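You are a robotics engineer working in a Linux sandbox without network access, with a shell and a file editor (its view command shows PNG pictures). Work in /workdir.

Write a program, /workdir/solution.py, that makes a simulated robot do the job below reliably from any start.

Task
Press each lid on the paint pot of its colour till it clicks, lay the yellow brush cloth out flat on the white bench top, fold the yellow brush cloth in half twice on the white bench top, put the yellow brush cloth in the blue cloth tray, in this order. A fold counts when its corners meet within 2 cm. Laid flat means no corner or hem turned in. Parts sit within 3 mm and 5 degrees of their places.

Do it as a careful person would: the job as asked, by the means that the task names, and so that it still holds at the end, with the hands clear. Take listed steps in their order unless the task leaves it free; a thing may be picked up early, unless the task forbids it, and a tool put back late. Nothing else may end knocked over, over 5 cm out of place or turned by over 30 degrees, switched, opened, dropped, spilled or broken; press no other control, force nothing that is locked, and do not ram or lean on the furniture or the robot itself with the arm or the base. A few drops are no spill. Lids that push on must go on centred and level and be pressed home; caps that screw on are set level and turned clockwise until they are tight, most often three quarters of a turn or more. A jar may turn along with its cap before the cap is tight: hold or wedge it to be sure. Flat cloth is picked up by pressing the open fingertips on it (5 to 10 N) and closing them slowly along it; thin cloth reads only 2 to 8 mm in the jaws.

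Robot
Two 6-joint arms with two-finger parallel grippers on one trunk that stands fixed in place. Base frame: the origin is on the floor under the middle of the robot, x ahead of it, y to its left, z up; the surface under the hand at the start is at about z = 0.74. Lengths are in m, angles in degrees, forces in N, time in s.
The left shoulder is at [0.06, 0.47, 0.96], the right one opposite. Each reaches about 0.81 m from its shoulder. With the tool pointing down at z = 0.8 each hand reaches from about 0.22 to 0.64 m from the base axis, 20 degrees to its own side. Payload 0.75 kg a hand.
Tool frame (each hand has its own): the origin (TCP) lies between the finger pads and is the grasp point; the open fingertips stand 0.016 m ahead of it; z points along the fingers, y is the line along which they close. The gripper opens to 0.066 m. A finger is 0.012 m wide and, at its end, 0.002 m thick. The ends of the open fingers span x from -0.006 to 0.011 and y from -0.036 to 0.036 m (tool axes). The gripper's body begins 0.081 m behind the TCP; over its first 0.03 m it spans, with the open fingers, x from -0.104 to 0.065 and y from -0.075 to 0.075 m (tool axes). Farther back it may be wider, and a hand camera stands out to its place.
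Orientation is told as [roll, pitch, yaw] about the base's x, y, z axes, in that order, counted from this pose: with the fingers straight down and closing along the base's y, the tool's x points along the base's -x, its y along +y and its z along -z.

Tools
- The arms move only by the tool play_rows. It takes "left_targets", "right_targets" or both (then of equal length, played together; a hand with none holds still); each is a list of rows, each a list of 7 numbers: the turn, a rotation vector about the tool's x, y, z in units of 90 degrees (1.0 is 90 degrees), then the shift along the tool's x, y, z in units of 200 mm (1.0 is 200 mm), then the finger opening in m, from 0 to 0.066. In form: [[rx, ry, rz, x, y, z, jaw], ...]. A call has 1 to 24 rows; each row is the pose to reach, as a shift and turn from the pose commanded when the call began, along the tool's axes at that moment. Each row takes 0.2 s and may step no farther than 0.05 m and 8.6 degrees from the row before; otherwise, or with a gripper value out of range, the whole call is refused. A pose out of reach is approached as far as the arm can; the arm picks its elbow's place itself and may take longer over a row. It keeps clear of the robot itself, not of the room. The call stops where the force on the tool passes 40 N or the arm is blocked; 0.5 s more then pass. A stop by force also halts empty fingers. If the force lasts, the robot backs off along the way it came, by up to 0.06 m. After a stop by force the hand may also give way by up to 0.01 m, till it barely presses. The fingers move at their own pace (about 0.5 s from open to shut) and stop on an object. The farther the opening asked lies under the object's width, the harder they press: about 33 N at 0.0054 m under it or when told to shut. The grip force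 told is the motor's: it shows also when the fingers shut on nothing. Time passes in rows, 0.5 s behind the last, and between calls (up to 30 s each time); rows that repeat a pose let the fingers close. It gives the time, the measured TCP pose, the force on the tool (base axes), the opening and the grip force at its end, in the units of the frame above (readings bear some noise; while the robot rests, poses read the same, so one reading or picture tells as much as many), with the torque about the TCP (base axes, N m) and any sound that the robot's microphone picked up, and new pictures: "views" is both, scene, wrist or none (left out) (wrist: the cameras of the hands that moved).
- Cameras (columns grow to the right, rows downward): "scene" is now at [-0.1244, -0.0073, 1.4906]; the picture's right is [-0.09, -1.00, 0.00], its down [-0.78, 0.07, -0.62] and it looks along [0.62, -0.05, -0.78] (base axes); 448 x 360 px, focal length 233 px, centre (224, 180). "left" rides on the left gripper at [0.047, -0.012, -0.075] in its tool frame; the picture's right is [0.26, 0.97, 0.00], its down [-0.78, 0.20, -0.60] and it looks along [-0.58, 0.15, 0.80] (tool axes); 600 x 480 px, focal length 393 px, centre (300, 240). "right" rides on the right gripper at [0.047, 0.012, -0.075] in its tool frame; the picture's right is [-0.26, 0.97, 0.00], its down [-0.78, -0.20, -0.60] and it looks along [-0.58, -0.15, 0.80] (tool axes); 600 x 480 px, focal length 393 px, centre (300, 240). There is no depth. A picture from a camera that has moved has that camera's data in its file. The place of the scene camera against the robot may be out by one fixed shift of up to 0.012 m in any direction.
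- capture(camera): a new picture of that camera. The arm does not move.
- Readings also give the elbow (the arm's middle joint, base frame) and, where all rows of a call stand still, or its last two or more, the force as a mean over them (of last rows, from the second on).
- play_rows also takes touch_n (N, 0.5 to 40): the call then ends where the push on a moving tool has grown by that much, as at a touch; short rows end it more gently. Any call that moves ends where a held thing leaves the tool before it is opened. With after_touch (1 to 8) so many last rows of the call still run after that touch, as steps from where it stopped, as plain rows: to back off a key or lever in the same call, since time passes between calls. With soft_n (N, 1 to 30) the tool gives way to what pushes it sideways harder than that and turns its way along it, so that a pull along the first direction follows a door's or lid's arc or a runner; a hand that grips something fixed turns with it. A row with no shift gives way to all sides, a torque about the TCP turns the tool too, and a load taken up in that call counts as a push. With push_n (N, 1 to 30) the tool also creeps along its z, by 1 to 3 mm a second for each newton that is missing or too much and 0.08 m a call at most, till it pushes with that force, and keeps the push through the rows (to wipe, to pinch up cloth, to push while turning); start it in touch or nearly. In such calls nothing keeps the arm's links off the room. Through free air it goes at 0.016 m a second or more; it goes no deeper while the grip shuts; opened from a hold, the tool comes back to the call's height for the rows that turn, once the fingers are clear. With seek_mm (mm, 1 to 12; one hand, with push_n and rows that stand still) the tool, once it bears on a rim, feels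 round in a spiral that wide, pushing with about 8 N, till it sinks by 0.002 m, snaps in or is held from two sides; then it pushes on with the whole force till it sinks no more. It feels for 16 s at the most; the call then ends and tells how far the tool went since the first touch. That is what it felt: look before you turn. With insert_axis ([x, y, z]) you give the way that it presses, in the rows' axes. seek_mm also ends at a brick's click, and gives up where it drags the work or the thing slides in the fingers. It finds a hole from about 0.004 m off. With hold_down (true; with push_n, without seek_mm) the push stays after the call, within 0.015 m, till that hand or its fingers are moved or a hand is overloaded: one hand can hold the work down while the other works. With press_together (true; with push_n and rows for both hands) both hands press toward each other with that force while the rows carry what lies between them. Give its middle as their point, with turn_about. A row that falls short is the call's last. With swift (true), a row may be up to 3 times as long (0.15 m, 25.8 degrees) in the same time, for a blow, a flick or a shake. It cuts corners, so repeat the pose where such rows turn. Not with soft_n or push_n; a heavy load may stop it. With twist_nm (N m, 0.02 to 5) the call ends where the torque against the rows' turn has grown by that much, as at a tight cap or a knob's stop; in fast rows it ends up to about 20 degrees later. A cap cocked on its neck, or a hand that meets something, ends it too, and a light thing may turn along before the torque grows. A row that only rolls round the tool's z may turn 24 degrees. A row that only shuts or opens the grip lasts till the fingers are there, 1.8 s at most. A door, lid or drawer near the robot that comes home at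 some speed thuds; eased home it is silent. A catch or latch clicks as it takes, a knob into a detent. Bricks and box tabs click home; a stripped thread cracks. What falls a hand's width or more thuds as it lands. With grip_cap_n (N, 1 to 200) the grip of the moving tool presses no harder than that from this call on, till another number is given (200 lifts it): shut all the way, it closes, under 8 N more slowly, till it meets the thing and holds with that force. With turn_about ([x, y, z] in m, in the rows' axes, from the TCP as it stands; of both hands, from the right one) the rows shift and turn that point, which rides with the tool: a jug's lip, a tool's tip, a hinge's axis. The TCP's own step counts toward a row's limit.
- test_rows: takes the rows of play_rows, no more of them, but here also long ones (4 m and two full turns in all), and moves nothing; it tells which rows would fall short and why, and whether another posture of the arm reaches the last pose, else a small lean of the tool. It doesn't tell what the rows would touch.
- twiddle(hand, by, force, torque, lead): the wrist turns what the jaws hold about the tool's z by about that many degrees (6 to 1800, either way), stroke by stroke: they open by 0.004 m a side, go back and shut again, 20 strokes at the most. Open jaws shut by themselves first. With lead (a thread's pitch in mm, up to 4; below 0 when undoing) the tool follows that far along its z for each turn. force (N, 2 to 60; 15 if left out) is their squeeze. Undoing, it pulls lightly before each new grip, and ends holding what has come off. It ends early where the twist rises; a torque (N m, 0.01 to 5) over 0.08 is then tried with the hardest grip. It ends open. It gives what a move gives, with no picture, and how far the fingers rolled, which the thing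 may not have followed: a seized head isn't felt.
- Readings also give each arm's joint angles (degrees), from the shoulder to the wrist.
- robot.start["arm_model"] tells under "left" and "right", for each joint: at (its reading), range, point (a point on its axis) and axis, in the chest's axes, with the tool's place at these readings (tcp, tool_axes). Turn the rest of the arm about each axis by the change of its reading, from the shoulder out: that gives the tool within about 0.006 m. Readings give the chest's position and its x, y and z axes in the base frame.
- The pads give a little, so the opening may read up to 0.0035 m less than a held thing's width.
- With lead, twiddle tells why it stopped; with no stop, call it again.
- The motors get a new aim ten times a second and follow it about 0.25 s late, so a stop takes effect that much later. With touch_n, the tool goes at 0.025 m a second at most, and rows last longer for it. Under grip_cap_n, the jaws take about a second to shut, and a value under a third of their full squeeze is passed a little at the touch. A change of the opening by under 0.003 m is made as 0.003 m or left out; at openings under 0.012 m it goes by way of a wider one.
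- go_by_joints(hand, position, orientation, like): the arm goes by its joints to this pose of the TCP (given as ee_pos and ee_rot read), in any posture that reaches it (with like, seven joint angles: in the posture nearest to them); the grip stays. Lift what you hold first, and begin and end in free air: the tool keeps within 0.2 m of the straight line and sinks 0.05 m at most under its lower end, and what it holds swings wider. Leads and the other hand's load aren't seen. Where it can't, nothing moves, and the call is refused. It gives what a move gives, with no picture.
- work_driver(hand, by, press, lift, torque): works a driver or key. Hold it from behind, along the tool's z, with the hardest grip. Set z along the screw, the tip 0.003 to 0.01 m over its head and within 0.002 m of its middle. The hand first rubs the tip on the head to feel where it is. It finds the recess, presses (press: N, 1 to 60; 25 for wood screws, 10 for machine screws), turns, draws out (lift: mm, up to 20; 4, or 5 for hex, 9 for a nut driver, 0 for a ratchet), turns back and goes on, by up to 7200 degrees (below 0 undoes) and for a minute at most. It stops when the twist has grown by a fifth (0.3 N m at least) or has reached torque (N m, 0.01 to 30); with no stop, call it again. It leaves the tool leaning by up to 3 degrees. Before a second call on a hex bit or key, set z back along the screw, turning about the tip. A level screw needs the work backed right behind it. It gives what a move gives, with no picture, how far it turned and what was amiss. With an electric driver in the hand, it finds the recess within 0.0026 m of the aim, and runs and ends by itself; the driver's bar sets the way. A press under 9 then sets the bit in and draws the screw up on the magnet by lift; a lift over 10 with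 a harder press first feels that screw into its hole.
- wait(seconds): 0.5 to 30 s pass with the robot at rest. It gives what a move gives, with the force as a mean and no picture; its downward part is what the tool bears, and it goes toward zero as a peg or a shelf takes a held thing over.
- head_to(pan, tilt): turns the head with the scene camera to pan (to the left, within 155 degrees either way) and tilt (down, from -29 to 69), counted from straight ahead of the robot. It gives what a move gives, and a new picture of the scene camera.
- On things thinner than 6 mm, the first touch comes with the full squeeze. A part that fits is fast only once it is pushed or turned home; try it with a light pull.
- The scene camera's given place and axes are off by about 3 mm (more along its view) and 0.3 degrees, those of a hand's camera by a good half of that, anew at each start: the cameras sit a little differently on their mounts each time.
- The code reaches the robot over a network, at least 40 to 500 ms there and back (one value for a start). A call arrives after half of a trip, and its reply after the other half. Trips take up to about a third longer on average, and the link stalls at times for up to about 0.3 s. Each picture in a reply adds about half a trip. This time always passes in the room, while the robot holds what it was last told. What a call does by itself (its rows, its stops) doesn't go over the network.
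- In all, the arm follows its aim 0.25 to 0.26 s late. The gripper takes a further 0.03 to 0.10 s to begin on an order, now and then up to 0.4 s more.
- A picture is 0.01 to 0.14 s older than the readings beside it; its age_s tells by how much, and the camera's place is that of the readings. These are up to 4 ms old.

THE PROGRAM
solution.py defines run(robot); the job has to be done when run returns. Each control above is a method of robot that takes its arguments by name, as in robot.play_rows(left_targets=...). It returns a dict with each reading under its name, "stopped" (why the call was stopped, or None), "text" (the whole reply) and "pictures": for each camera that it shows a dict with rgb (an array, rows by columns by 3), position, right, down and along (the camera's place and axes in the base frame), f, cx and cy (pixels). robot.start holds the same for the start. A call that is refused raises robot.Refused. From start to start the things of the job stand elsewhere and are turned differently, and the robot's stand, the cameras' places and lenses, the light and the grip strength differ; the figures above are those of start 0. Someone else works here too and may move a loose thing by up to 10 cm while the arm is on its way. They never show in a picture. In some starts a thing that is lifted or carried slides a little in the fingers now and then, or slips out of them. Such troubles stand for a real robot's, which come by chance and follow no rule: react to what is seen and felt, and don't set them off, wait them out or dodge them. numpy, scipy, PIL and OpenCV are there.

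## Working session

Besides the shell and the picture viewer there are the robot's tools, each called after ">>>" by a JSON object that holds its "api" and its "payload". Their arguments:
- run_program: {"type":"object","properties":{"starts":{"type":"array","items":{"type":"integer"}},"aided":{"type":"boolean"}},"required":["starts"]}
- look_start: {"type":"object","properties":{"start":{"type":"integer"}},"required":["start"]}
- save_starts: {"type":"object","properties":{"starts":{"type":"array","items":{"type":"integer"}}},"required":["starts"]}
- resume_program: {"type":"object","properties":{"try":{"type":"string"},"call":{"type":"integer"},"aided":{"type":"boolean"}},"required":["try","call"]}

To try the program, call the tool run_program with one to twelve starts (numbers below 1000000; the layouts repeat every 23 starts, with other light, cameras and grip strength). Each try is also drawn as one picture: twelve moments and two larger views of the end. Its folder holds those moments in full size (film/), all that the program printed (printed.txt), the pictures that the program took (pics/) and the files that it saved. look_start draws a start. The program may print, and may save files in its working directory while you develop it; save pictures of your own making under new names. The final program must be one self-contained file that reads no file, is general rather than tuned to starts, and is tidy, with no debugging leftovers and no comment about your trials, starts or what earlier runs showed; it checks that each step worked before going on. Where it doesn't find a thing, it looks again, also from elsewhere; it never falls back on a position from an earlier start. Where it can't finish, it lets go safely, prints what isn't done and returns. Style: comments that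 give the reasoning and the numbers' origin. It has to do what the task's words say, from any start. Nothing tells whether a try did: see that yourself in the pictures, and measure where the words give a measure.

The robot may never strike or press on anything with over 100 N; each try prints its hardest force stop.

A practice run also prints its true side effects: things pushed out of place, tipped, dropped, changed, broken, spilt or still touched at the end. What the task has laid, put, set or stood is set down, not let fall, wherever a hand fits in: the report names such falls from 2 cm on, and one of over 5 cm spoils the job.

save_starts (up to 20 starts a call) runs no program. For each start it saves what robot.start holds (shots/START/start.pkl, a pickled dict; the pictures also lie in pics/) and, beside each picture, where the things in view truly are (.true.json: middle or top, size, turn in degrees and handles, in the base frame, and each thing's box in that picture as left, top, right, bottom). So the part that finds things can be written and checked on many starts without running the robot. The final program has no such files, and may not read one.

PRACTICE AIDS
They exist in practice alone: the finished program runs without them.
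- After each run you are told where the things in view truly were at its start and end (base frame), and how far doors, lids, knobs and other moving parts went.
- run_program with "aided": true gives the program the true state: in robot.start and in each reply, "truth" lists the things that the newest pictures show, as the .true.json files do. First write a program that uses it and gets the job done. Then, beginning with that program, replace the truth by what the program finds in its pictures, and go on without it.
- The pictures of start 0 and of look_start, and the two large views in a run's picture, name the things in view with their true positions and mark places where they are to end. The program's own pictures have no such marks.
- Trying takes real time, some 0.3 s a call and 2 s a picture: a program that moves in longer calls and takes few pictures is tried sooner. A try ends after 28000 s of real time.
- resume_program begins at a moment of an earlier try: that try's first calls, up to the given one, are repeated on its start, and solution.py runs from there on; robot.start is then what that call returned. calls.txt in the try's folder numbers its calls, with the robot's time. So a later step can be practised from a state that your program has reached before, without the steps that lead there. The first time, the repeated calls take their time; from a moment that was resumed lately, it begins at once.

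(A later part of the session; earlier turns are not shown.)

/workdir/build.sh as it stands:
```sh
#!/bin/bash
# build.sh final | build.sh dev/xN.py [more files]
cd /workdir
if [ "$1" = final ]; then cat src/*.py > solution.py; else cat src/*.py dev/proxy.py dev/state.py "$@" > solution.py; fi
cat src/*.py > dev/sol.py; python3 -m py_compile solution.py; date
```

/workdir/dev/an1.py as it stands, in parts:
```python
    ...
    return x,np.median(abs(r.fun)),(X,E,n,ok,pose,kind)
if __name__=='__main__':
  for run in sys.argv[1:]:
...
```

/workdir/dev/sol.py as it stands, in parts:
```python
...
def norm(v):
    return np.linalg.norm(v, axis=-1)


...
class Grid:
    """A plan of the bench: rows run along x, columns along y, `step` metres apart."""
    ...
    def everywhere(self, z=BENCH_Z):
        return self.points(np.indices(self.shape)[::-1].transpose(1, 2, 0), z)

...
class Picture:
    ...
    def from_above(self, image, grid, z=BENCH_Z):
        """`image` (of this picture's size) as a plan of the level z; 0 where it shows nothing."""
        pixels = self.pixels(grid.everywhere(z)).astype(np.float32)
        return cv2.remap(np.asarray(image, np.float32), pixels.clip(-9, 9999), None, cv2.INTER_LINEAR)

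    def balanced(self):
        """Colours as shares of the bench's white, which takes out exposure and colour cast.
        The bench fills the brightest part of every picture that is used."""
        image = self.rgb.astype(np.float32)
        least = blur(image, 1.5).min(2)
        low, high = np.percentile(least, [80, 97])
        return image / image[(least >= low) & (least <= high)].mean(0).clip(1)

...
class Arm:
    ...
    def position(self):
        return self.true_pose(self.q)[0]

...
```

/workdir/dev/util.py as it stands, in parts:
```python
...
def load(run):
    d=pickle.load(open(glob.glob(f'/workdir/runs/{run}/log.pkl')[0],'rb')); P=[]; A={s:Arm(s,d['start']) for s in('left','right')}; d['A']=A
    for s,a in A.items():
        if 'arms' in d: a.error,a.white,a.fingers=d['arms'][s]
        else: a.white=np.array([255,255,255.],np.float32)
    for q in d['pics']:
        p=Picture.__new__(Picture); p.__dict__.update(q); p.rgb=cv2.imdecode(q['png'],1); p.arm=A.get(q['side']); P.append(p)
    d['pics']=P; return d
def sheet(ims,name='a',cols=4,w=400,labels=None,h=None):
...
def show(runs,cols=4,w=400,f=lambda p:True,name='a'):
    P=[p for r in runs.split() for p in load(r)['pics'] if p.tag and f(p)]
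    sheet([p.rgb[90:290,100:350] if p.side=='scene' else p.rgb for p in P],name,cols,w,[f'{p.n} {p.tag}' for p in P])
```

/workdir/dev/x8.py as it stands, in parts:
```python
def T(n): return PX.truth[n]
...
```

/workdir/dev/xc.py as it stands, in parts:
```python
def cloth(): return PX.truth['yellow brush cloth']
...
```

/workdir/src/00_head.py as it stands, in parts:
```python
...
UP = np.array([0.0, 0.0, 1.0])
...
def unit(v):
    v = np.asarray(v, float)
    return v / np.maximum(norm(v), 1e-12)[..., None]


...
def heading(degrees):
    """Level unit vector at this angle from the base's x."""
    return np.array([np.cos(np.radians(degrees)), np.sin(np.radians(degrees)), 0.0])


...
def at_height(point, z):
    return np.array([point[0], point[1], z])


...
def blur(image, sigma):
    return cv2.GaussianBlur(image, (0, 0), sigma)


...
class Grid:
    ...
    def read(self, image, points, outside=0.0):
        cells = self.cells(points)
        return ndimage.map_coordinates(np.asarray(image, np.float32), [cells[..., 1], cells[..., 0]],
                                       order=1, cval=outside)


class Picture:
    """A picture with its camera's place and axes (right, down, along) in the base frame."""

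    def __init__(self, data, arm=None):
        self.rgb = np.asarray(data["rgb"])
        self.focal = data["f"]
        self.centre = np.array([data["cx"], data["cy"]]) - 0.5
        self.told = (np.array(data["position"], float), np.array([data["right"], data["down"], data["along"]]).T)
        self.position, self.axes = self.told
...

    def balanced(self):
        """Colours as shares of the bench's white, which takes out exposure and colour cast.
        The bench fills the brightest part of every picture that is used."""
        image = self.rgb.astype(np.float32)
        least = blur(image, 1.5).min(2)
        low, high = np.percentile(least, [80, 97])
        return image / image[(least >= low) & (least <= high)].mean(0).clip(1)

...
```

>>> {"api": "run_program", "payload": {"starts": [0,3,10,13,15,16,20,21,22,8,14,2], "aided": true}}

```text
start 0: the program ran to its end; ended at 143 s after 100 calls; force stops 0; side effects: none; picture: runs/011_start0/film.png
truly, at the start (base frame, m): paint pot strip middle [0.441, 0.382, 0.765], turned -73.0 degrees; blue pot lid middle [0.354, 0.2, 0.754], turned 95.0 degrees; green pot lid middle [0.365, 0.109, 0.754], turned -119.0 degrees; red pot lid middle [0.316, 0.373, 0.751], turned 53.0 degrees; black pot lid middle [0.347, 0.267, 0.754], turned 95.0 degrees; yellow brush cloth middle [0.495, -0.048, 0.763], its own corners [[0.417, -0.129, 0.741], [0.49, -0.067, 0.741], [0.587, 0.026, 0.747], [0.415, -0.086, 0.757]], 22% lying open; white bench top top [0.6, -0.23, 0.74], turned -90.0 degrees; cloth tray top [0.457, -0.447, 0.744], turned -116.0 degrees; paint pot board middle [0.395, 0.238, 0.744], turned -85.0 degrees
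truly, at the end (base frame, m): paint pot strip middle [0.441, 0.382, 0.765], turned -73.0 degrees; blue pot lid middle [0.354, 0.2, 0.754], turned 95.0 degrees; green pot lid middle [0.365, 0.109, 0.754], turned -119.0 degrees; red pot lid middle [0.316, 0.373, 0.751], turned 53.0 degrees; black pot lid middle [0.347, 0.267, 0.754], turned 95.0 degrees; yellow brush cloth middle [0.495, -0.048, 0.763], its own corners [[0.417, -0.129, 0.741], [0.49, -0.067, 0.741], [0.587, 0.026, 0.747], [0.415, -0.086, 0.757]], 22% lying open; white bench top top [0.6, -0.23, 0.74], turned -90.0 degrees; cloth tray top [0.457, -0.447, 0.744], turned -116.0 degrees; paint pot board middle [0.395, 0.238, 0.744], turned -85.0 degrees; blue cloth tray middle [0.457, -0.447, 0.752], turned -116.0 degrees; small green canvas middle [0.891, 0.27, 0.748], turned -176.0 degrees

start 3: the program ran to its end; ended at 141 s after 100 calls; force stops 0; side effects: none; picture: runs/011_start3/film.png
truly, at the start (base frame, m): paint pot strip middle [0.442, 0.117, 0.766], turned 79.0 degrees; blue pot lid middle [0.438, 0.325, 0.754], turned 88.0 degrees; green pot lid middle [0.288, 0.325, 0.753], turned -149.0 degrees; red pot lid middle [0.376, 0.337, 0.754], turned 80.0 degrees; black pot lid middle [0.332, 0.167, 0.754], turned -113.0 degrees; yellow brush cloth middle [0.498, -0.055, 0.763], its own corners [[0.432, -0.148, 0.742], [0.515, -0.068, 0.741], [0.564, 0.033, 0.741], [0.442, -0.074, 0.781]], 24% lying open; white bench top top [0.6, -0.23, 0.74], turned -90.0 degrees; cloth tray top [0.431, -0.383, 0.744], turned -103.0 degrees; paint pot board middle [0.37, 0.21, 0.744], turned -95.0 degrees; blue cloth tray middle [0.431, -0.383, 0.752], turned -103.0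 degrees
truly, at the end (base frame, m): paint pot strip middle [0.442, 0.117, 0.766], turned 79.0 degrees; blue pot lid middle [0.438, 0.325, 0.754], turned 88.0 degrees; green pot lid middle [0.288, 0.325, 0.753], turned -149.0 degrees; red pot lid middle [0.376, 0.337, 0.754], turned 80.0 degrees; black pot lid middle [0.332, 0.167, 0.754], turned -113.0 degrees; yellow brush cloth middle [0.498, -0.055, 0.763], its own corners [[0.432, -0.148, 0.742], [0.515, -0.068, 0.741], [0.564, 0.033, 0.741], [0.442, -0.074, 0.781]], 24% lying open; white bench top top [0.6, -0.23, 0.74], turned -90.0 degrees; cloth tray top [0.431, -0.383, 0.744], turned -103.0 degrees; paint pot board middle [0.37, 0.21, 0.744], turned -95.0 degrees; blue cloth tray middle [0.431, -0.383, 0.752], turned -103.0 degrees; small green canvas middle [0.891, 0.27, 0.748], turned -176.0 degrees

start 10: the program ran to its end; ended at 149 s after 100 calls; force stops 0; side effects: none; picture: runs/011_start10/film.png
truly, at the start (base frame, m): paint pot strip middle [0.424, 0.134, 0.766], turned 85.0 degrees; blue pot lid middle [0.342, 0.2, 0.754], turned 85.0 degrees; green pot lid middle [0.301, 0.117, 0.752], turned 99.0 degrees; red pot lid middle [0.319, 0.353, 0.752], turned 29.0 degrees; black pot lid middle [0.316, 0.264, 0.754], turned 82.0 degrees; yellow brush cloth middle [0.456, -0.068, 0.763], its own corners [[0.376, -0.148, 0.741], [0.469, -0.09, 0.741], [0.531, -0.008, 0.741], [0.352, -0.071, 0.741]], 23% lying open; white bench top top [0.6, -0.23, 0.74], turned -90.0 degrees; cloth tray top [0.432, -0.369, 0.744], turned -92.0 degrees; paint pot board middle [0.389, 0.23, 0.744], turned -95.0 degrees; blue cloth tray middle [0.432, -0.369, 0.752], turned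 -92.0 degrees
truly, at the end (base frame, m): paint pot strip middle [0.424, 0.134, 0.766], turned 85.0 degrees; blue pot lid middle [0.342, 0.2, 0.754], turned 85.0 degrees; green pot lid middle [0.301, 0.117, 0.752], turned 99.0 degrees; red pot lid middle [0.319, 0.353, 0.752], turned 29.0 degrees; black pot lid middle [0.316, 0.264, 0.754], turned 82.0 degrees; yellow brush cloth middle [0.456, -0.068, 0.763], its own corners [[0.376, -0.148, 0.741], [0.469, -0.09, 0.741], [0.531, -0.008, 0.741], [0.352, -0.071, 0.741]], 23% lying open; white bench top top [0.6, -0.23, 0.74], turned -90.0 degrees; cloth tray top [0.432, -0.369, 0.744], turned -92.0 degrees; paint pot board middle [0.389, 0.23, 0.744], turned -95.0 degrees; blue cloth tray middle [0.432, -0.369, 0.752], turned -92.0 degrees

start 13: the program ran to its end; ended at 141 s after 100 calls; force stops 0; side effects: none; picture: runs/011_start13/film.png
truly, at the start (base frame, m): paint pot strip middle [0.458, 0.142, 0.766], turned 82.0 degrees; blue pot lid middle [0.448, 0.319, 0.754], turned 72.0 degrees; green pot lid middle [0.354, 0.109, 0.754], turned 49.0 degrees; red pot lid middle [0.357, 0.326, 0.754], turned 82.0 degrees; black pot lid middle [0.388, 0.254, 0.754], turned -23.0 degrees; yellow brush cloth middle [0.457, -0.088, 0.762], its own corners [[0.377, -0.17, 0.745], [0.474, -0.104, 0.741], [0.532, -0.009, 0.741], [0.395, -0.103, 0.761]], 24% lying open; white bench top top [0.6, -0.23, 0.74], turned -90.0 degrees; cloth tray top [0.452, -0.467, 0.744], turned -64.0 degrees; paint pot board middle [0.387, 0.219, 0.744], turned -98.0 degrees
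truly, at the end (base frame, m): paint pot strip middle [0.458, 0.142, 0.766], turned 82.0 degrees; blue pot lid middle [0.448, 0.319, 0.754], turned 72.0 degrees; green pot lid middle [0.354, 0.109, 0.754], turned 49.0 degrees; red pot lid middle [0.357, 0.326, 0.754], turned 82.0 degrees; black pot lid middle [0.388, 0.254, 0.754], turned -23.0 degrees; yellow brush cloth middle [0.457, -0.088, 0.762], its own corners [[0.377, -0.17, 0.745], [0.474, -0.104, 0.741], [0.532, -0.009, 0.741], [0.395, -0.103, 0.761]], 24% lying open; white bench top top [0.6, -0.23, 0.74], turned -90.0 degrees; cloth tray top [0.452, -0.467, 0.744], turned -64.0 degrees; paint pot board middle [0.387, 0.219, 0.744], turned -98.0 degrees; blue cloth tray middle [0.452, -0.467, 0.752], turned -64.0 degrees; small green canvas middle [0.891, 0.27, 0.748], turned -176.0 degrees

start 15: the program ran to its end; ended at 124 s after 100 calls; force stops 0; side effects: none; picture: runs/011_start15/film.png
truly, at the start (base frame, m): paint pot strip middle [0.457, 0.332, 0.764], turned 96.0 degrees; blue pot lid middle [0.271, 0.199, 0.753], turned -78.0 degrees; green pot lid middle [0.344, 0.152, 0.754], turned 94.0 degrees; red pot lid middle [0.329, 0.351, 0.754], turned 130.0 degrees; black pot lid middle [0.316, 0.268, 0.754], turned 91.0 degrees; yellow brush cloth middle [0.457, -0.088, 0.762], its own corners [[0.377, -0.17, 0.745], [0.474, -0.104, 0.741], [0.532, -0.009, 0.741], [0.395, -0.103, 0.761]], 24% lying open; white bench top top [0.6, -0.23, 0.74], turned -90.0 degrees; cloth tray top [0.428, -0.404, 0.744], turned -100.0 degrees; paint pot board middle [0.362, 0.235, 0.744], turned -89.0 degrees
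truly, at the end (base frame, m): paint pot strip middle [0.457, 0.332, 0.764], turned 96.0 degrees; blue pot lid middle [0.271, 0.199, 0.753], turned -78.0 degrees; green pot lid middle [0.344, 0.152, 0.754], turned 94.0 degrees; red pot lid middle [0.329, 0.351, 0.754], turned 130.0 degrees; black pot lid middle [0.316, 0.268, 0.754], turned 91.0 degrees; yellow brush cloth middle [0.457, -0.088, 0.762], its own corners [[0.377, -0.17, 0.745], [0.474, -0.104, 0.741], [0.532, -0.009, 0.741], [0.395, -0.103, 0.761]], 24% lying open; white bench top top [0.6, -0.23, 0.74], turned -90.0 degrees; cloth tray top [0.428, -0.404, 0.744], turned -100.0 degrees; paint pot board middle [0.362, 0.235, 0.744], turned -89.0 degrees; blue cloth tray middle [0.428, -0.404, 0.752], turned -100.0 degrees

start 16: the program ran to its end; ended at 147 s after 100 calls; force stops 0; side effects: none; picture: runs/011_start16/film.png
truly, at the start (base frame, m): paint pot strip middle [0.462, 0.214, 0.764], turned -90.0 degrees; blue pot lid middle [0.333, 0.217, 0.754], turned 61.0 degrees; green pot lid middle [0.388, 0.369, 0.754], turned -153.0 degrees; red pot lid middle [0.294, 0.376, 0.752], turned 138.0 degrees; black pot lid middle [0.325, 0.297, 0.754], turned 12.0 degrees; yellow brush cloth middle [0.457, -0.088, 0.762], its own corners [[0.377, -0.17, 0.745], [0.474, -0.104, 0.741], [0.532, -0.009, 0.741], [0.395, -0.103, 0.761]], 24% lying open; white bench top top [0.6, -0.23, 0.74], turned -90.0 degrees; cloth tray top [0.439, -0.505, 0.744], turned -104.0 degrees; paint pot board middle [0.364, 0.241, 0.744], turned -86.0 degrees
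truly, at the end (base frame, m): paint pot strip middle [0.462, 0.214, 0.764], turned -90.0 degrees; blue pot lid middle [0.333, 0.217, 0.754], turned 61.0 degrees; green pot lid middle [0.388, 0.369, 0.754], turned -153.0 degrees; red pot lid middle [0.294, 0.376, 0.752], turned 138.0 degrees; black pot lid middle [0.325, 0.297, 0.754], turned 12.0 degrees; yellow brush cloth middle [0.457, -0.088, 0.762], its own corners [[0.377, -0.17, 0.745], [0.474, -0.104, 0.741], [0.532, -0.009, 0.741], [0.395, -0.103, 0.761]], 24% lying open; white bench top top [0.6, -0.23, 0.74], turned -90.0 degrees; cloth tray top [0.439, -0.505, 0.744], turned -104.0 degrees; paint pot board middle [0.364, 0.241, 0.744], turned -86.0 degrees; blue cloth tray middle [0.439, -0.505, 0.752], turned -104.0 degrees

start 20: the program ran to its end; ended at 124 s after 100 calls; force stops 0; side effects: none; picture: runs/011_start20/film.png
truly, at the start (base frame, m): paint pot strip middle [0.379, 0.308, 0.766], turned -95.0 degrees; blue pot lid middle [0.276, 0.267, 0.754], turned 92.0 degrees; green pot lid middle [0.295, 0.175, 0.754], turned -132.0 degrees; red pot lid middle [0.27, 0.403, 0.754], turned 92.0 degrees; black pot lid middle [0.273, 0.335, 0.754], turned 92.0 degrees; yellow brush cloth middle [0.465, -0.072, 0.763], its own corners [[0.388, -0.149, 0.744], [0.477, -0.088, 0.741], [0.536, -0.01, 0.741], [0.366, -0.066, 0.741]], 21% lying open; white bench top top [0.6, -0.18, 0.74], turned -90.0 degrees; cloth tray top [0.447, -0.302, 0.744], turned -85.0 degrees; paint pot board middle [0.319, 0.303, 0.744], turned -88.0 degrees; blue cloth tray middle [0.447, -0.302, 0.752], turned -85.0 degrees
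truly, at the end (base frame, m): paint pot strip middle [0.379, 0.308, 0.766], turned -95.0 degrees; blue pot lid middle [0.276, 0.267, 0.754], turned 92.0 degrees; green pot lid middle [0.295, 0.175, 0.754], turned -132.0 degrees; red pot lid middle [0.27, 0.403, 0.754], turned 92.0 degrees; black pot lid middle [0.273, 0.335, 0.754], turned 92.0 degrees; yellow brush cloth middle [0.465, -0.072, 0.763], its own corners [[0.388, -0.149, 0.744], [0.477, -0.088, 0.741], [0.536, -0.01, 0.741], [0.366, -0.066, 0.741]], 21% lying open; white bench top top [0.6, -0.18, 0.74], turned -90.0 degrees; cloth tray top [0.447, -0.302, 0.744], turned -85.0 degrees; paint pot board middle [0.319, 0.303, 0.744], turned -88.0 degrees; blue cloth tray middle [0.447, -0.302, 0.752], turned -85.0 degrees

start 21: the program ran to its end; ended at 120 s after 100 calls; force stops 0; side effects: none; picture: runs/011_start21/film.png
truly, at the start (base frame, m): paint pot strip middle [0.42, 0.118, 0.766], turned 83.0 degrees; blue pot lid middle [0.431, 0.328, 0.754], turned -69.0 degrees; green pot lid middle [0.308, 0.106, 0.753], turned -52.0 degrees; red pot lid middle [0.338, 0.377, 0.753], turned -139.0 degrees; black pot lid middle [0.292, 0.184, 0.754], turned -136.0 degrees; yellow brush cloth middle [0.424, -0.041, 0.767], its own corners [[0.351, -0.117, 0.741], [0.433, -0.052, 0.741], [0.479, 0.052, 0.741], [0.357, -0.09, 0.745]], 18% lying open; white bench top top [0.6, -0.23, 0.74], turned -90.0 degrees; cloth tray top [0.454, -0.452, 0.744], turned -70.0 degrees; paint pot board middle [0.367, 0.242, 0.744], turned -89.0 degrees
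truly, at the end (base frame, m): paint pot strip middle [0.42, 0.118, 0.766], turned 83.0 degrees; blue pot lid middle [0.431, 0.328, 0.754], turned -69.0 degrees; green pot lid middle [0.308, 0.106, 0.753], turned -52.0 degrees; red pot lid middle [0.338, 0.377, 0.753], turned -139.0 degrees; black pot lid middle [0.292, 0.184, 0.754], turned -136.0 degrees; yellow brush cloth middle [0.424, -0.041, 0.767], its own corners [[0.351, -0.117, 0.741], [0.433, -0.052, 0.741], [0.479, 0.052, 0.741], [0.357, -0.09, 0.745]], 18% lying open; white bench top top [0.6, -0.23, 0.74], turned -90.0 degrees; cloth tray top [0.454, -0.452, 0.744], turned -70.0 degrees; paint pot board middle [0.367, 0.242, 0.744], turned -89.0 degrees; blue cloth tray middle [0.454, -0.452, 0.752], turned -70.0 degrees

start 22: the program ran to its end; ended at 129 s after 100 calls; force stops 0; side effects: none; picture: runs/011_start22/film.png
truly, at the start (base frame, m): paint pot strip middle [0.456, 0.234, 0.764], turned -81.0 degrees; blue pot lid middle [0.317, 0.209, 0.754], turned 94.0 degrees; green pot lid middle [0.361, 0.108, 0.752], turned -127.0 degrees; red pot lid middle [0.307, 0.344, 0.754], turned 94.0 degrees; black pot lid middle [0.278, 0.14, 0.753], turned -110.0 degrees; yellow brush cloth middle [0.457, -0.088, 0.762], its own corners [[0.377, -0.17, 0.745], [0.474, -0.104, 0.741], [0.532, -0.009, 0.741], [0.395, -0.103, 0.761]], 24% lying open; white bench top top [0.6, -0.23, 0.74], turned -90.0 degrees; cloth tray top [0.421, -0.439, 0.744], turned -93.0 degrees; paint pot board middle [0.359, 0.246, 0.744], turned -86.0 degrees
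truly, at the end (base frame, m): paint pot strip middle [0.456, 0.234, 0.764], turned -81.0 degrees; blue pot lid middle [0.317, 0.209, 0.754], turned 94.0 degrees; green pot lid middle [0.361, 0.108, 0.752], turned -127.0 degrees; red pot lid middle [0.307, 0.344, 0.754], turned 94.0 degrees; black pot lid middle [0.278, 0.14, 0.753], turned -110.0 degrees; yellow brush cloth middle [0.457, -0.088, 0.762], its own corners [[0.377, -0.17, 0.745], [0.474, -0.104, 0.741], [0.532, -0.009, 0.741], [0.395, -0.103, 0.761]], 24% lying open; white bench top top [0.6, -0.23, 0.74], turned -90.0 degrees; cloth tray top [0.421, -0.439, 0.744], turned -93.0 degrees; paint pot board middle [0.359, 0.246, 0.744], turned -86.0 degrees; blue cloth tray middle [0.421, -0.439, 0.752], turned -93.0 degrees; small green canvas middle [0.891, 0.27, 0.748], turned -176.0 degrees

start 8: the program ran to its end; ended at 129 s after 100 calls; force stops 0; side effects: none; picture: runs/011_start8/film.png
truly, at the start (base frame, m): paint pot strip middle [0.419, 0.283, 0.766], turned -83.0 degrees; blue pot lid middle [0.315, 0.208, 0.754], turned 86.0 degrees; green pot lid middle [0.353, 0.107, 0.754], turned 141.0 degrees; red pot lid middle [0.302, 0.369, 0.753], turned 109.0 degrees; black pot lid middle [0.319, 0.275, 0.754], turned 86.0 degrees; yellow brush cloth middle [0.486, -0.096, 0.758], its own corners [[0.411, -0.188, 0.741], [0.487, -0.12, 0.741], [0.569, -0.064, 0.741], [0.398, -0.122, 0.747]], 28% lying open; white bench top top [0.6, -0.23, 0.74], turned -90.0 degrees; cloth tray top [0.435, -0.346, 0.744], turned -75.0 degrees; paint pot board middle [0.362, 0.239, 0.744], turned -94.0 degrees; blue cloth tray middle [0.435, -0.346, 0.752], turned -75.0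 degrees
truly, at the end (base frame, m): paint pot strip middle [0.419, 0.283, 0.766], turned -83.0 degrees; blue pot lid middle [0.315, 0.208, 0.754], turned 86.0 degrees; green pot lid middle [0.353, 0.107, 0.754], turned 141.0 degrees; red pot lid middle [0.302, 0.369, 0.753], turned 109.0 degrees; black pot lid middle [0.319, 0.275, 0.754], turned 86.0 degrees; yellow brush cloth middle [0.486, -0.096, 0.758], its own corners [[0.411, -0.188, 0.741], [0.487, -0.12, 0.741], [0.569, -0.064, 0.741], [0.398, -0.122, 0.747]], 28% lying open; white bench top top [0.6, -0.23, 0.74], turned -90.0 degrees; cloth tray top [0.435, -0.346, 0.744], turned -75.0 degrees; paint pot board middle [0.362, 0.239, 0.744], turned -94.0 degrees; blue cloth tray middle [0.435, -0.346, 0.752], turned -75.0 degrees

start 14: the program ran to its end; ended at 150 s after 100 calls; force stops 0; side effects: none; picture: runs/011_start14/film.png
truly, at the start (base frame, m): paint pot strip middle [0.447, 0.351, 0.766], turned 83.0 degrees; blue pot lid middle [0.34, 0.212, 0.754], turned 90.0 degrees; green pot lid middle [0.341, 0.144, 0.754], turned 90.0 degrees; red pot lid middle [0.447, 0.161, 0.754], turned 44.0 degrees; black pot lid middle [0.34, 0.28, 0.754], turned 90.0 degrees; yellow brush cloth middle [0.505, -0.092, 0.765], its own corners [[0.442, -0.18, 0.744], [0.517, -0.102, 0.741], [0.56, -0.021, 0.741], [0.42, -0.057, 0.741]], 20% lying open; white bench top top [0.6, -0.23, 0.74], turned -90.0 degrees; cloth tray top [0.419, -0.444, 0.744], turned -104.0 degrees; paint pot board middle [0.385, 0.246, 0.744], turned -90.0 degrees
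truly, at the end (base frame, m): paint pot strip middle [0.447, 0.351, 0.766], turned 83.0 degrees; blue pot lid middle [0.34, 0.212, 0.754], turned 90.0 degrees; green pot lid middle [0.341, 0.144, 0.754], turned 90.0 degrees; red pot lid middle [0.447, 0.161, 0.754], turned 44.0 degrees; black pot lid middle [0.34, 0.28, 0.754], turned 90.0 degrees; yellow brush cloth middle [0.505, -0.092, 0.765], its own corners [[0.442, -0.18, 0.744], [0.517, -0.102, 0.741], [0.56, -0.021, 0.741], [0.42, -0.057, 0.741]], 20% lying open; white bench top top [0.6, -0.23, 0.74], turned -90.0 degrees; cloth tray top [0.419, -0.444, 0.744], turned -104.0 degrees; paint pot board middle [0.385, 0.246, 0.744], turned -90.0 degrees; blue cloth tray middle [0.419, -0.444, 0.752], turned -104.0 degrees

start 2: the program ran to its end; ended at 140 s after 100 calls; force stops 0; side effects: none; picture: runs/011_start2/film.png
truly, at the start (base frame, m): paint pot strip middle [0.428, 0.344, 0.766], turned -94.0 degrees; blue pot lid middle [0.278, 0.209, 0.754], turned 9.0 degrees; green pot lid middle [0.33, 0.284, 0.754], turned 89.0 degrees; red pot lid middle [0.317, 0.375, 0.753], turned -51.0 degrees; black pot lid middle [0.385, 0.122, 0.754], turned 164.0 degrees; yellow brush cloth middle [0.47, -0.113, 0.763], its own corners [[0.386, -0.194, 0.742], [0.472, -0.141, 0.741], [0.557, -0.053, 0.741], [0.376, -0.109, 0.75]], 23% lying open; white bench top top [0.6, -0.23, 0.74], turned -90.0 degrees; cloth tray top [0.418, -0.507, 0.744], turned -78.0 degrees; paint pot board middle [0.361, 0.234, 0.744], turned -96.0 degrees
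truly, at the end (base frame, m): paint pot strip middle [0.428, 0.344, 0.766], turned -94.0 degrees; blue pot lid middle [0.278, 0.209, 0.754], turned 9.0 degrees; green pot lid middle [0.33, 0.284, 0.754], turned 89.0 degrees; red pot lid middle [0.317, 0.375, 0.753], turned -51.0 degrees; black pot lid middle [0.373, 0.176, 0.754], turned 160.0 degrees; yellow brush cloth middle [0.47, -0.113, 0.763], its own corners [[0.386, -0.194, 0.742], [0.472, -0.141, 0.741], [0.557, -0.053, 0.741], [0.376, -0.109, 0.75]], 23% lying open; white bench top top [0.6, -0.23, 0.74], turned -90.0 degrees; cloth tray top [0.418, -0.507, 0.744], turned -78.0 degrees; paint pot board middle [0.361, 0.234, 0.744], turned -96.0 degrees; blue cloth tray middle [0.418, -0.507, 0.752], turned -78.0 degrees
```

```bash
cd /workdir; for s in 0 3 10 13 15 16 20 21 22 8 14 2; do echo $s $(grep -E 'calibrated|skip|end' runs/011_start$s/log.txt | sed -e 's/ \+/ /g' | cut -c1-100); done; python3 - <<'EOF'
import sys; sys.path.insert(0,'dev')
from util import *
ims=[];L=[]
for s in (0,3,10,13,15,16,20,21,22,8,14,2):
    d=load('011_start%d'%s); P=[p for p in d['pics'] if p.tag=='strip']; ims.append(P[0].rgb); L.append(s)
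sheet(ims,'a',4,400,L)
EOF
```

```text
0 [54 66/209] calibrated 16 [-0.8619 0.3069 -0.1077 2.2319 -0.5321 3.0427] [100 142/261] end
3 [54 65/188] calibrated 16 [-0.5477 0.1736 0.1693 2.2489 0.1754 -2.7773] [100 141/239] end
10 [54 69/206] calibrated 16 [-0.5257 0.3248 0.1034 0.6713 -0.0535 -0.0796] [100 149/257] end
13 [54 65/195] calibrated 16 [-1.2704 -0.0259 0.1132 2.7078 1.3449 0.4934] [100 140/243] end
15 [54 56/149] calibrated 16 [ 0.7038 -0.6572 -0.0715 -0.6399 -1.0987 -1.7599] [100 124/196] end
16 [54 68/199] calibrated 16 [ 0.1291 0.5279 0.094 0.3926 -0.4393 0.6687] [100 147/255] end
20 [54 56/183] calibrated 16 [-1.0106 0.0725 -0.0083 2.6067 -0.0062 -2.5824] [100 124/227] end
21 [54 53/190] calibrated 16 [-0.3464 0.2526 -0.1974 -0.8121 1.7219 0.144 ] [100 120/236] end
22 [54 59/190] calibrated 16 [ 0.1084 -0.1552 -0.3148 -1.2331 3.1061 -1.6374] [100 129/238] end
8 [54 59/187] calibrated 16 [-0.0708 0.0028 0.1438 -0.4507 1.5005 2.1784] [100 128/231] end
14 [54 70/193] calibrated 16 [-0.0997 -0.185 -0.0047 -0.4184 0.6189 -1.1515] [100 150/243] end
2 [54 63/198] calibrated 16 [ 0.9643 -0.203 0.1453 -1.7693 -3.862 -0.3314] [100 139/249] end
```

View /workdir/dev/a.png

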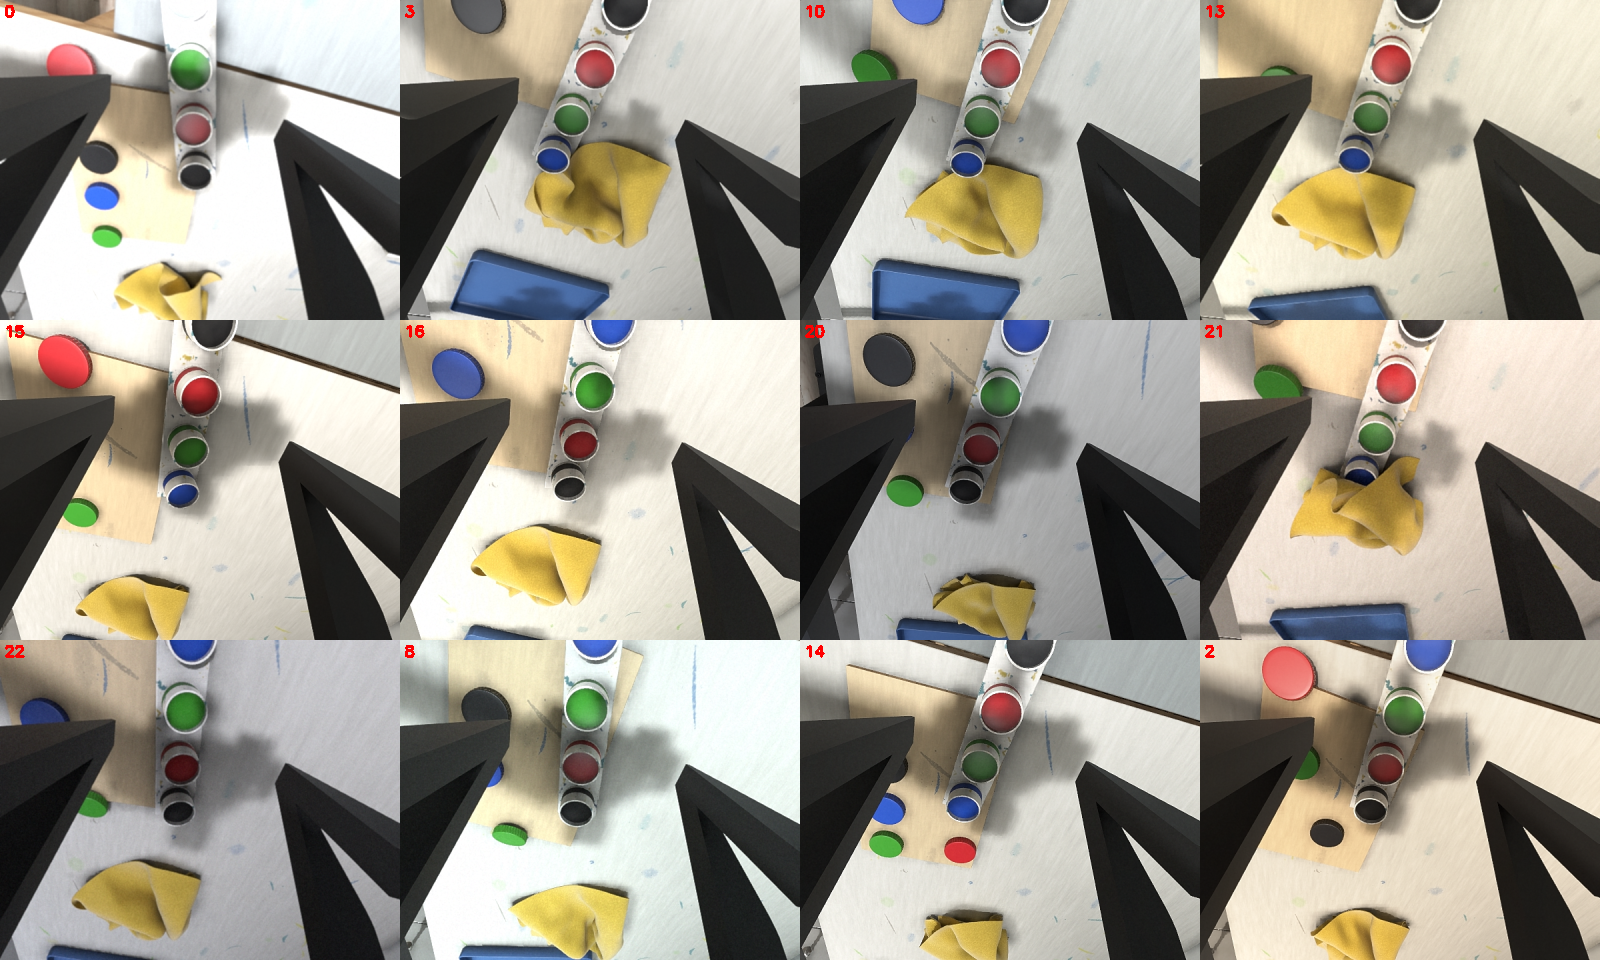

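```bash
cd /workdir; cat > dev/an6.py <<'EOF'
from util import *
import warnings; warnings.simplefilter('ignore')
G=Grid(0.2,0.62,-0.08,0.56,0.002)
def fused(P,z):
    S=[]
    for p in P:
        pts=G.everywhere(z); steep=norm((pts-p.position)[...,:2])<1.3*(p.position[2]-z)
        ok=(p.from_above(~p.arm.fingers,G,z)>.99)&steep
        im=p.from_above(p.balanced(),G,z); im[~ok]=np.nan; S.append(im)
    S=np.array(S); return np.nanmedian(S,0),np.isfinite(S[...,0]).sum(0)
ims=[];L=[]
for s in (0,15,21,14):
    d=load('011_start%d'%s); P=d['pics'][:16]
    for z in (.758,.78):
        f,n=fused(P,z); ims.append(np.nan_to_num(f)[::-1,::-1]*230); L.append(s)
    ims.append(n[::-1,::-1]*30.); L.append('n')
sheet(ims,'a',3,480,L)
EOF
cd dev; time python3 an6.py
```

```text
real	0m8.046s
user	0m7.844s
sys	0m0.376s
```

View /workdir/dev/a.png

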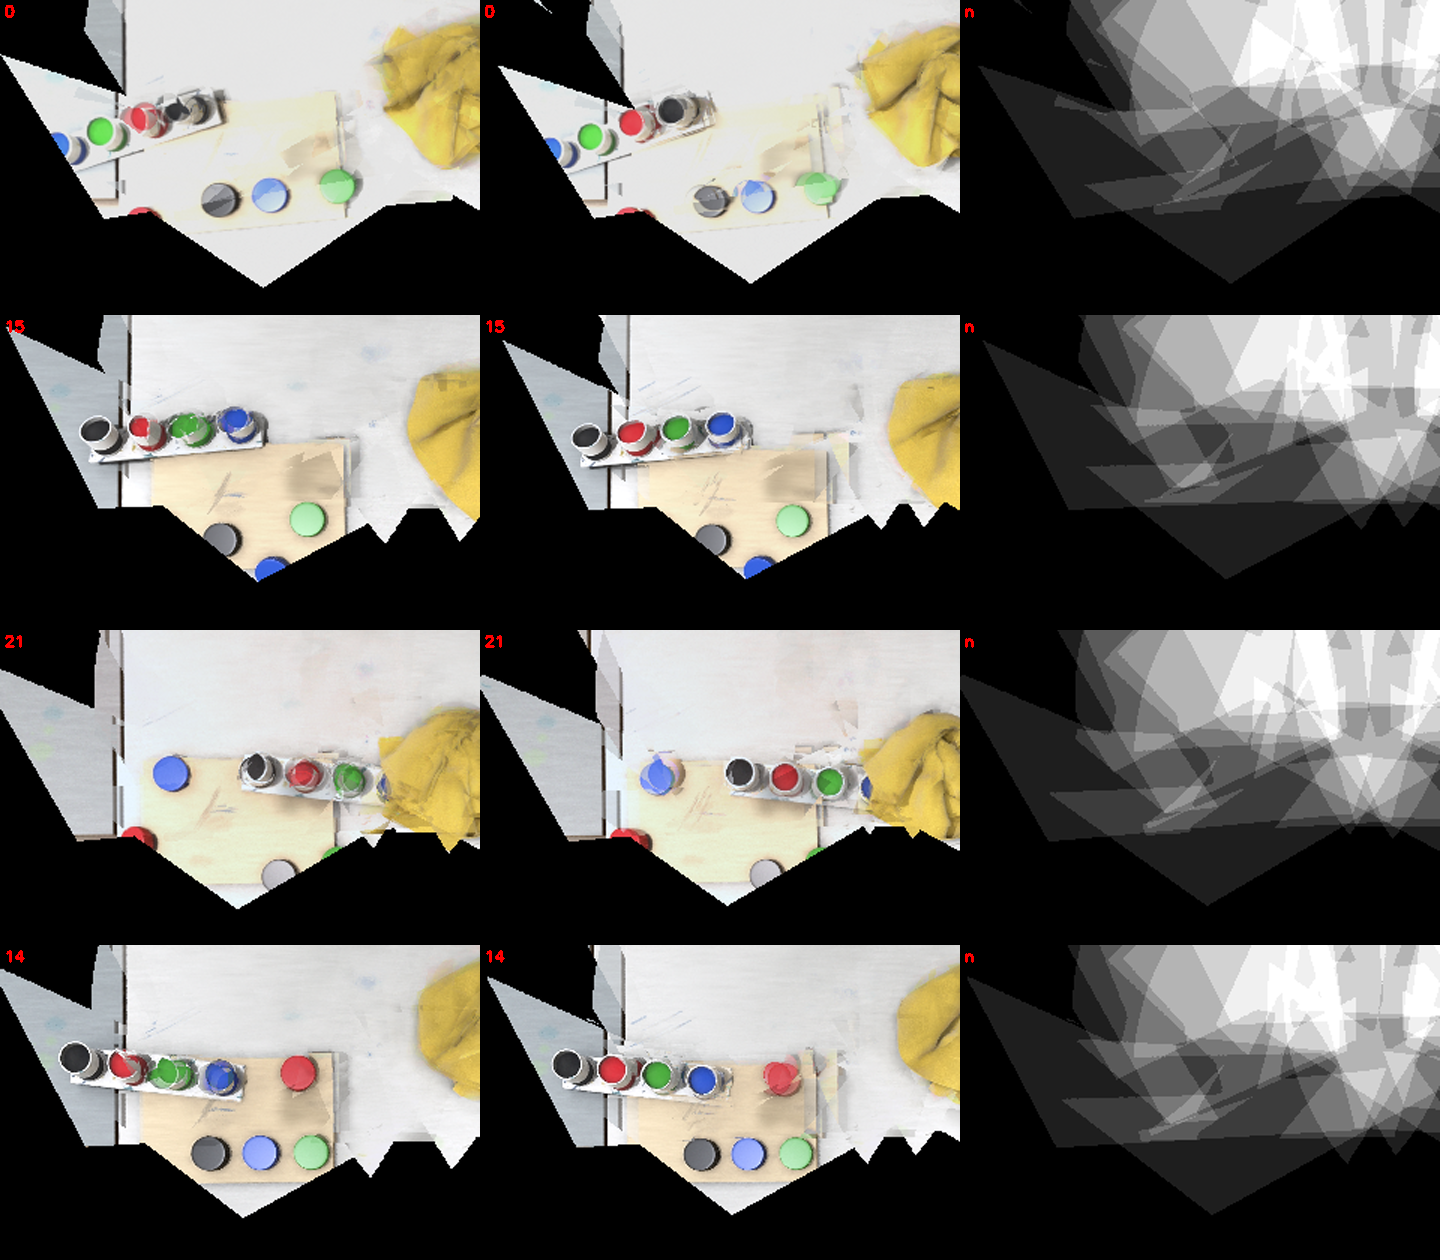

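```bash
cd /workdir; cat > src/30_round.py <<'EOF'


# ---------------------------------------------------------------- seeing lids and pots

COLOURS = ("red", "green", "blue", "black")
LID_HEIGHT = 0.011
LID_SINK = 0.003    # a lid's top stands this high over the rim once it is home
LID_LEVEL, RIM_LEVEL = 0.758, 0.782   # usual heights of a loose lid's top and of a pot's rim
# What shows of each as edges: radius of the top circle; radius and depth of a second circle,
# and whether that shows on the near side (a lid's foot) or on the far side (the paint).
LID = (0.02265, 0.0228, LID_HEIGHT, 1)
POT = (0.0185, 0.0185, 0.005, -1)


class Round:
    """A lid or a pot's mouth: the middle of its top, and its upward axis."""

    def __init__(self, shape, top, axis=UP):
        self.shape, self.top, self.axis = shape, np.asarray(top, float), unit(axis)
        self.score = 0.0    # share of its edges that were found in the pictures

    @property
    def tilt(self):
        return np.degrees(np.arccos(min(self.axis[2], 1.0)))

    def changed(self, change):
        """Shifted by change[:3] and tipped by change[3:] about its middle."""
        half = self.shape[2] / 2
        axis = unit(self.axis + [change[3], change[4], 0])
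        return Round(self.shape, self.top + change[:3] + half * (axis - self.axis), axis)

    def spokes(self, count=48):
        first = unit(np.cross([0, 1, 0], self.axis))
        angles = np.linspace(0, 2 * np.pi, count, endpoint=False)[:, None]
        return np.cos(angles) * first + np.sin(angles) * np.cross(self.axis, first)

    def edges(self, wider=0.0):
        top_radius, low_radius, depth, _ = self.shape
        spokes = self.spokes()
        return np.vstack([self.top + (top_radius + wider) * spokes,
                          self.top - depth * self.axis + (low_radius + wider) * spokes])

    def shown(self, picture):
        """Which of the edge points the picture can show."""
        spokes, points = self.spokes(), self.edges()
        facing = (spokes * unit(picture.position - points[len(spokes):])).sum(1) * self.shape[3]
        pixels = picture.pixels(points)
        inside = np.all((pixels > 3) & (pixels < np.array(picture.rgb.shape[1::-1]) - 4), axis=1)
        return np.r_[np.ones(len(spokes), bool), facing > 0.08] & inside & (sample(picture.hidden(), pixels) < 0.5)

    def colour_scores(self, pictures):
        """How much its face looks like each of COLOURS, in the view that glare spoils least."""
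        face = self.top - (self.shape is POT) * self.shape[2] * self.axis + 0.011 * self.spokes()
        seen = [sample(picture.balanced(), picture.pixels(face)) for picture in pictures
                if self.shown(picture).sum() > 36]
        return colour_scores(np.percentile(seen, 30, axis=(0, 1))) if seen else np.zeros(len(COLOURS))


def sample(image, pixels):
    """An image's values between its pixels."""
    flat = np.asarray(pixels, np.float32).reshape(-1, pixels.shape[-2], 2).clip(-9, 9999)
    values = cv2.remap(image, flat, None, cv2.INTER_LINEAR, borderMode=cv2.BORDER_REPLICATE)
    return values.reshape(pixels.shape[:-1] + image.shape[2:])


def colour_scores(colours):
    """For balanced colours, how much they look red, green, blue and black (0 to 1). The lead
    of a channel over the other two is 0.5 or more on paint, and under 0.2 on wood and cloth."""
    most = colours.max(-1, keepdims=True)
    lead = (colours - np.maximum(np.roll(colours, 1, -1), np.roll(colours, 2, -1))) / (most + 0.08)
    grey = 1 - ((most - colours.min(-1, keepdims=True)) / (most + 0.08) / 0.35).clip(0, 1)
    return np.concatenate([((lead - 0.15) / 0.2).clip(0, 1), ((0.6 - most) / 0.25).clip(0, 1) * grey ** 0.5], -1)


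def edge_profiles(thing, picture, reach):
    """Edge strength (0 to 1) along the normal of each edge point, `reach` pixels either way."""
    pixels = picture.pixels(thing.edges())
    rings = pixels.reshape(2, -1, 2)
    along = (np.roll(rings, -1, 1) - np.roll(rings, 1, 1)).reshape(-1, 2)
    normals = unit(along[:, ::-1] * [1, -1])
    offsets = np.arange(-reach, reach + 0.1, 0.5)
    # Averaging along the edge quiets the grain and the lids' ribs.
    values = sum(sample(picture.log_colours(), pixels[:, None] + offsets[:, None] * normals[:, None]
                        + share * along[:, None]) for share in (-0.15, 0, 0.15)) / 3
    slope = norm(np.gradient(values, 0.5, axis=1))
    return pixels, normals, offsets, slope / (slope + 0.05)


def fit_round(guess, pictures, spread):
    """Move `guess` onto the edges in the pictures. `spread` is how far its middle (x, y, z)
    and the lean of its axis (x, y) may be off."""
    change = np.zeros(5)
    for window in (0.003, 0.002, 0.0015, 0.001, 0.0007, 0.0005, 0.0005):
        thing = guess.changed(change)
        moved = [guess.changed(change + 1e-4 * step).edges() for step in np.eye(5)]
        slopes, misses, weights, scores = [], [], [], []
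        for picture in pictures:
            shown = thing.shown(picture)
            sigma = max(window * picture.focal / norm(thing.top - picture.position), 1.0)
            pixels, normals, offsets, strength = edge_profiles(thing, picture, np.ceil(2 * sigma))
            peaks = (strength >= np.roll(strength, 1, 1)) & (strength > np.roll(strength, -1, 1))
            peaks[:, [0, -1]] = False
            worth = strength * peaks * np.exp(-0.5 * (offsets / sigma) ** 2)
            miss = offsets[worth.argmax(1)]
            slopes.append(np.array([((picture.pixels(m) - pixels) * normals).sum(1) for m in moved]).T[shown] / 1e-4)
            misses.append(miss[shown])
            weights.append(worth.max(1)[shown] ** 2)
            scores.append(worth.max(1)[shown])
        slopes, misses, weights, scores = map(np.concatenate, (slopes, misses, weights, scores))
        if len(scores) < 30:
            return Round(guess.shape, guess.top, guess.axis)
        prior = np.diag(1 / np.square(spread))
        change = change + np.linalg.solve(slopes.T @ (slopes * weights[:, None]) + prior,
                                          slopes.T @ (weights * misses) - prior @ change)
    thing = guess.changed(change)
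    thing.score = scores.mean()
    return thing


def centre_round(guess, pictures, reach):
    """Shift `guess` on its level, by `reach` at most, to where it has the most edge under it."""
    steps = np.arange(-reach, reach + 1e-4, 0.001)
    shifts = np.array([[x, y, 0] for x in steps for y in steps])
    total = np.zeros(len(shifts))
    for picture in pictures:
        shown = guess.shown(picture)
        if shown.any():
            inner, outer = (sample(picture.log_colours(), picture.pixels(guess.edges(w)[shown] + shifts[:, None]))
                            for w in (-0.0012, 0.0012))
            step = norm(outer - inner)
            total += (step / (step + 0.3)).sum(1)
    return guess.changed(np.r_[shifts[total.argmax()], 0, 0])


def find_round(guess, pictures, reach=0.012):
    """The best fit near `guess`, tried level and leaning 16 degrees each way: a lid or the
    strip may rest on the edge of the board."""
    leans = [np.zeros(2)] + [0.28 * heading(angle)[:2] for angle in range(0, 360, 60)]
    guess = centre_round(guess, pictures, reach)
    fits = [fit_round(centre_round(guess.changed(np.r_[0, 0, 0, lean]), pictures, 0.003), pictures,
                      [0.01, 0.01, 0.004, 0.2, 0.2]) for lean in leans]
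    return max(fits, key=lambda fit: fit.score)
EOF
python3 - <<'EOF'
s=open('/workdir/src/00_head.py').read()
s=s.replace('''    def balanced(self):
''','''    @once
    def log_colours(self):
        """Logarithms of the colours: an edge counts the same in light and in shadow."""
        return np.log(blur(self.rgb.astype(np.float32), 0.7) + 25)

    @once
    def hidden(self):
        """1 where the hand's own fingers are in the way."""
        return np.zeros(self.rgb.shape[:2], np.float32) if self.arm is None else self.arm.fingers.astype(np.float32)

    @once
    def balanced(self):
''')
s=s.replace('''class Picture:''','''def once(method):
    """Keep what a method without arguments returns."""
    def kept(self):
        known = self.__dict__.setdefault("known", {})
        if method not in known:
            known[method] = method(self)
        return known[method]
    return kept


class Picture:''')
open('/workdir/src/00_head.py','w').write(s)
EOF
./build.sh final; cat > dev/an7.py <<'EOF'
from util import *
import sys,time
def draw(p,t,size=90):
    im=cv2.resize(p.rgb,None,fx=2,fy=2,interpolation=cv2.INTER_CUBIC); px=p.pixels(t.edges())[t.shown(p)]
    for u in px: cv2.circle(im,tuple(np.round(u*2+.5).astype(int).tolist()),1,(255,0,255),-1)
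    c=p.pixels(t.top)*2; r=2*1.5*.023*p.focal/norm(t.top-p.position)
    return cv2.getRectSubPix(im,(int(2*r),int(2*r)),tuple(c.tolist()))
if __name__=='__main__':
  ims=[];L=[]
  for s in (0,3,10,13,15,16,20,21,22,8,14,2):
    d=load('011_start%d'%s); out=''
    for c in COLOURS:
        P=[p for p in d['pics'] if p.tag==c]; T=P[-1].truth.get(c+' pot lid')
        if not T: out+=' | none'; continue
        t0=time.time(); f=find_round(Round(LID,at_height(T['centre'],LID_LEVEL)),P); mid=f.top-f.axis*.0055
        out+=' | %s %.2f t%2.0f/%2d d%s c%s'%(c[:3],f.score,f.tilt,T['tilt'],np.round((mid-T['centre'])*1000).astype(int),COLOURS[f.colour_scores(P).argmax()][:3]==c[:3] and round(f.colour_scores(P).max(),1))
        ims.append(draw(P[-1],f)); L.append('%d %.0f/%d'%(s,f.tilt,T['tilt']))
    print(s,out,'%.2f'%(time.time()-t0))
  sheet(ims,'a',8,200,L)
EOF
cd dev; python3 an7.py
```

```text
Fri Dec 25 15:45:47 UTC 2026
0  | red 0.72 t18/16 d[5 0 1] c1.0 | gre 0.81 t 9/ 0 d[5 1 0] c1.0 | blu 0.79 t13/ 0 d[ 5  0 -1] c1.0 | bla 0.82 t13/ 0 d[5 0 0] c1.0 0.19
3  | red 0.75 t 1/ 0 d[-3  0  1] c1.0 | gre 0.78 t19/19 d[-3  0  0] c1.0 | blu 0.74 t 2/ 0 d[-3  0  1] c1.0 | bla 0.84 t 2/ 0 d[-4  0  1] c0.9 0.18
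10  | red 0.82 t19/19 d[1 1 0] c1.0 | gre 0.79 t18/18 d[2 0 0] c1.0 | blu 0.82 t 3/ 0 d[1 1 1] c1.0 | bla 0.86 t 2/ 0 d[1 1 1] c0.9 0.25
13  | red 0.76 t 2/ 0 d[-4  4  1] c1.0 | gre 0.80 t11/ 0 d[-2  5  1] c1.0 | blu 0.78 t 2/ 0 d[-4  4  1] c1.0 | bla 0.84 t 2/ 0 d[-3  4  0] c0.9 0.24
15  | red 0.77 t 1/ 0 d[ 3 -3  1] c1.0 | gre 0.83 t12/ 0 d[ 2 -2  2] c1.0 | blu 0.83 t20/19 d[ 3 -3  0] c1.0 | bla 0.86 t 2/ 0 d[ 3 -3  1] c1.0 0.18
16  | red 0.82 t16/16 d[-1  0  1] c1.0 | gre 0.75 t 2/ 0 d[-1 -1  1] c1.0 | blu 0.80 t 2/ 0 d[-2 -1  1] c1.0 | bla 0.85 t 2/ 0 d[-1 -1  1] c1.0 0.20
20  | red 0.82 t 2/ 0 d[1 0 1] c1.0 | gre 0.82 t 2/ 0 d[1 0 1] c1.0 | blu 0.82 t 2/ 0 d[1 0 1] c1.0 | bla 0.85 t 1/ 0 d[1 0 1] c0.9 0.26
21  | red 0.83 t11/20 d[-4  4  0] c1.0 | gre 0.73 t19/20 d[-1  2 -2] c1.0 | blu 0.77 t 2/ 0 d[-4  3  0] c1.0 | bla 0.86 t 2/ 0 d[-2  2  0] c1.0 0.21
22  | red 0.76 t 2/ 0 d[-7  0  0] c1.0 | gre 0.69 t18/18 d[-5  0 -1] c1.0 | blu 0.80 t22/ 0 d[-6 -1  0] c1.0 | bla 0.82 t22/21 d[-6 -1 -1] c0.9 0.26
8  | red 0.79 t18/19 d[-5  2  0] c1.0 | gre 0.63 t11/23 d[-5  5  2] c1.0 | blu 0.82 t 2/ 0 d[-5  1  1] c1.0 | bla 0.86 t 3/ 0 d[-4  2  1] c0.9 0.23
14  | red 0.85 t 2/ 0 d[2 0 1] c1.0 | gre 0.82 t 1/ 0 d[2 0 1] c1.0 | blu 0.84 t 3/ 0 d[2 0 1] c1.0 | bla 0.87 t 2/ 0 d[2 0 1] c1.0 0.17
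2  | red 0.79 t17/20 d[10 -2  1] c1.0 | gre 0.80 t 2/ 0 d[10 -2  2] c1.0 | blu 0.83 t 2/ 0 d[10 -1  1] c1.0 | bla 0.44 t18/ 0 d[10 -4 -3] cFalse 0.13
```

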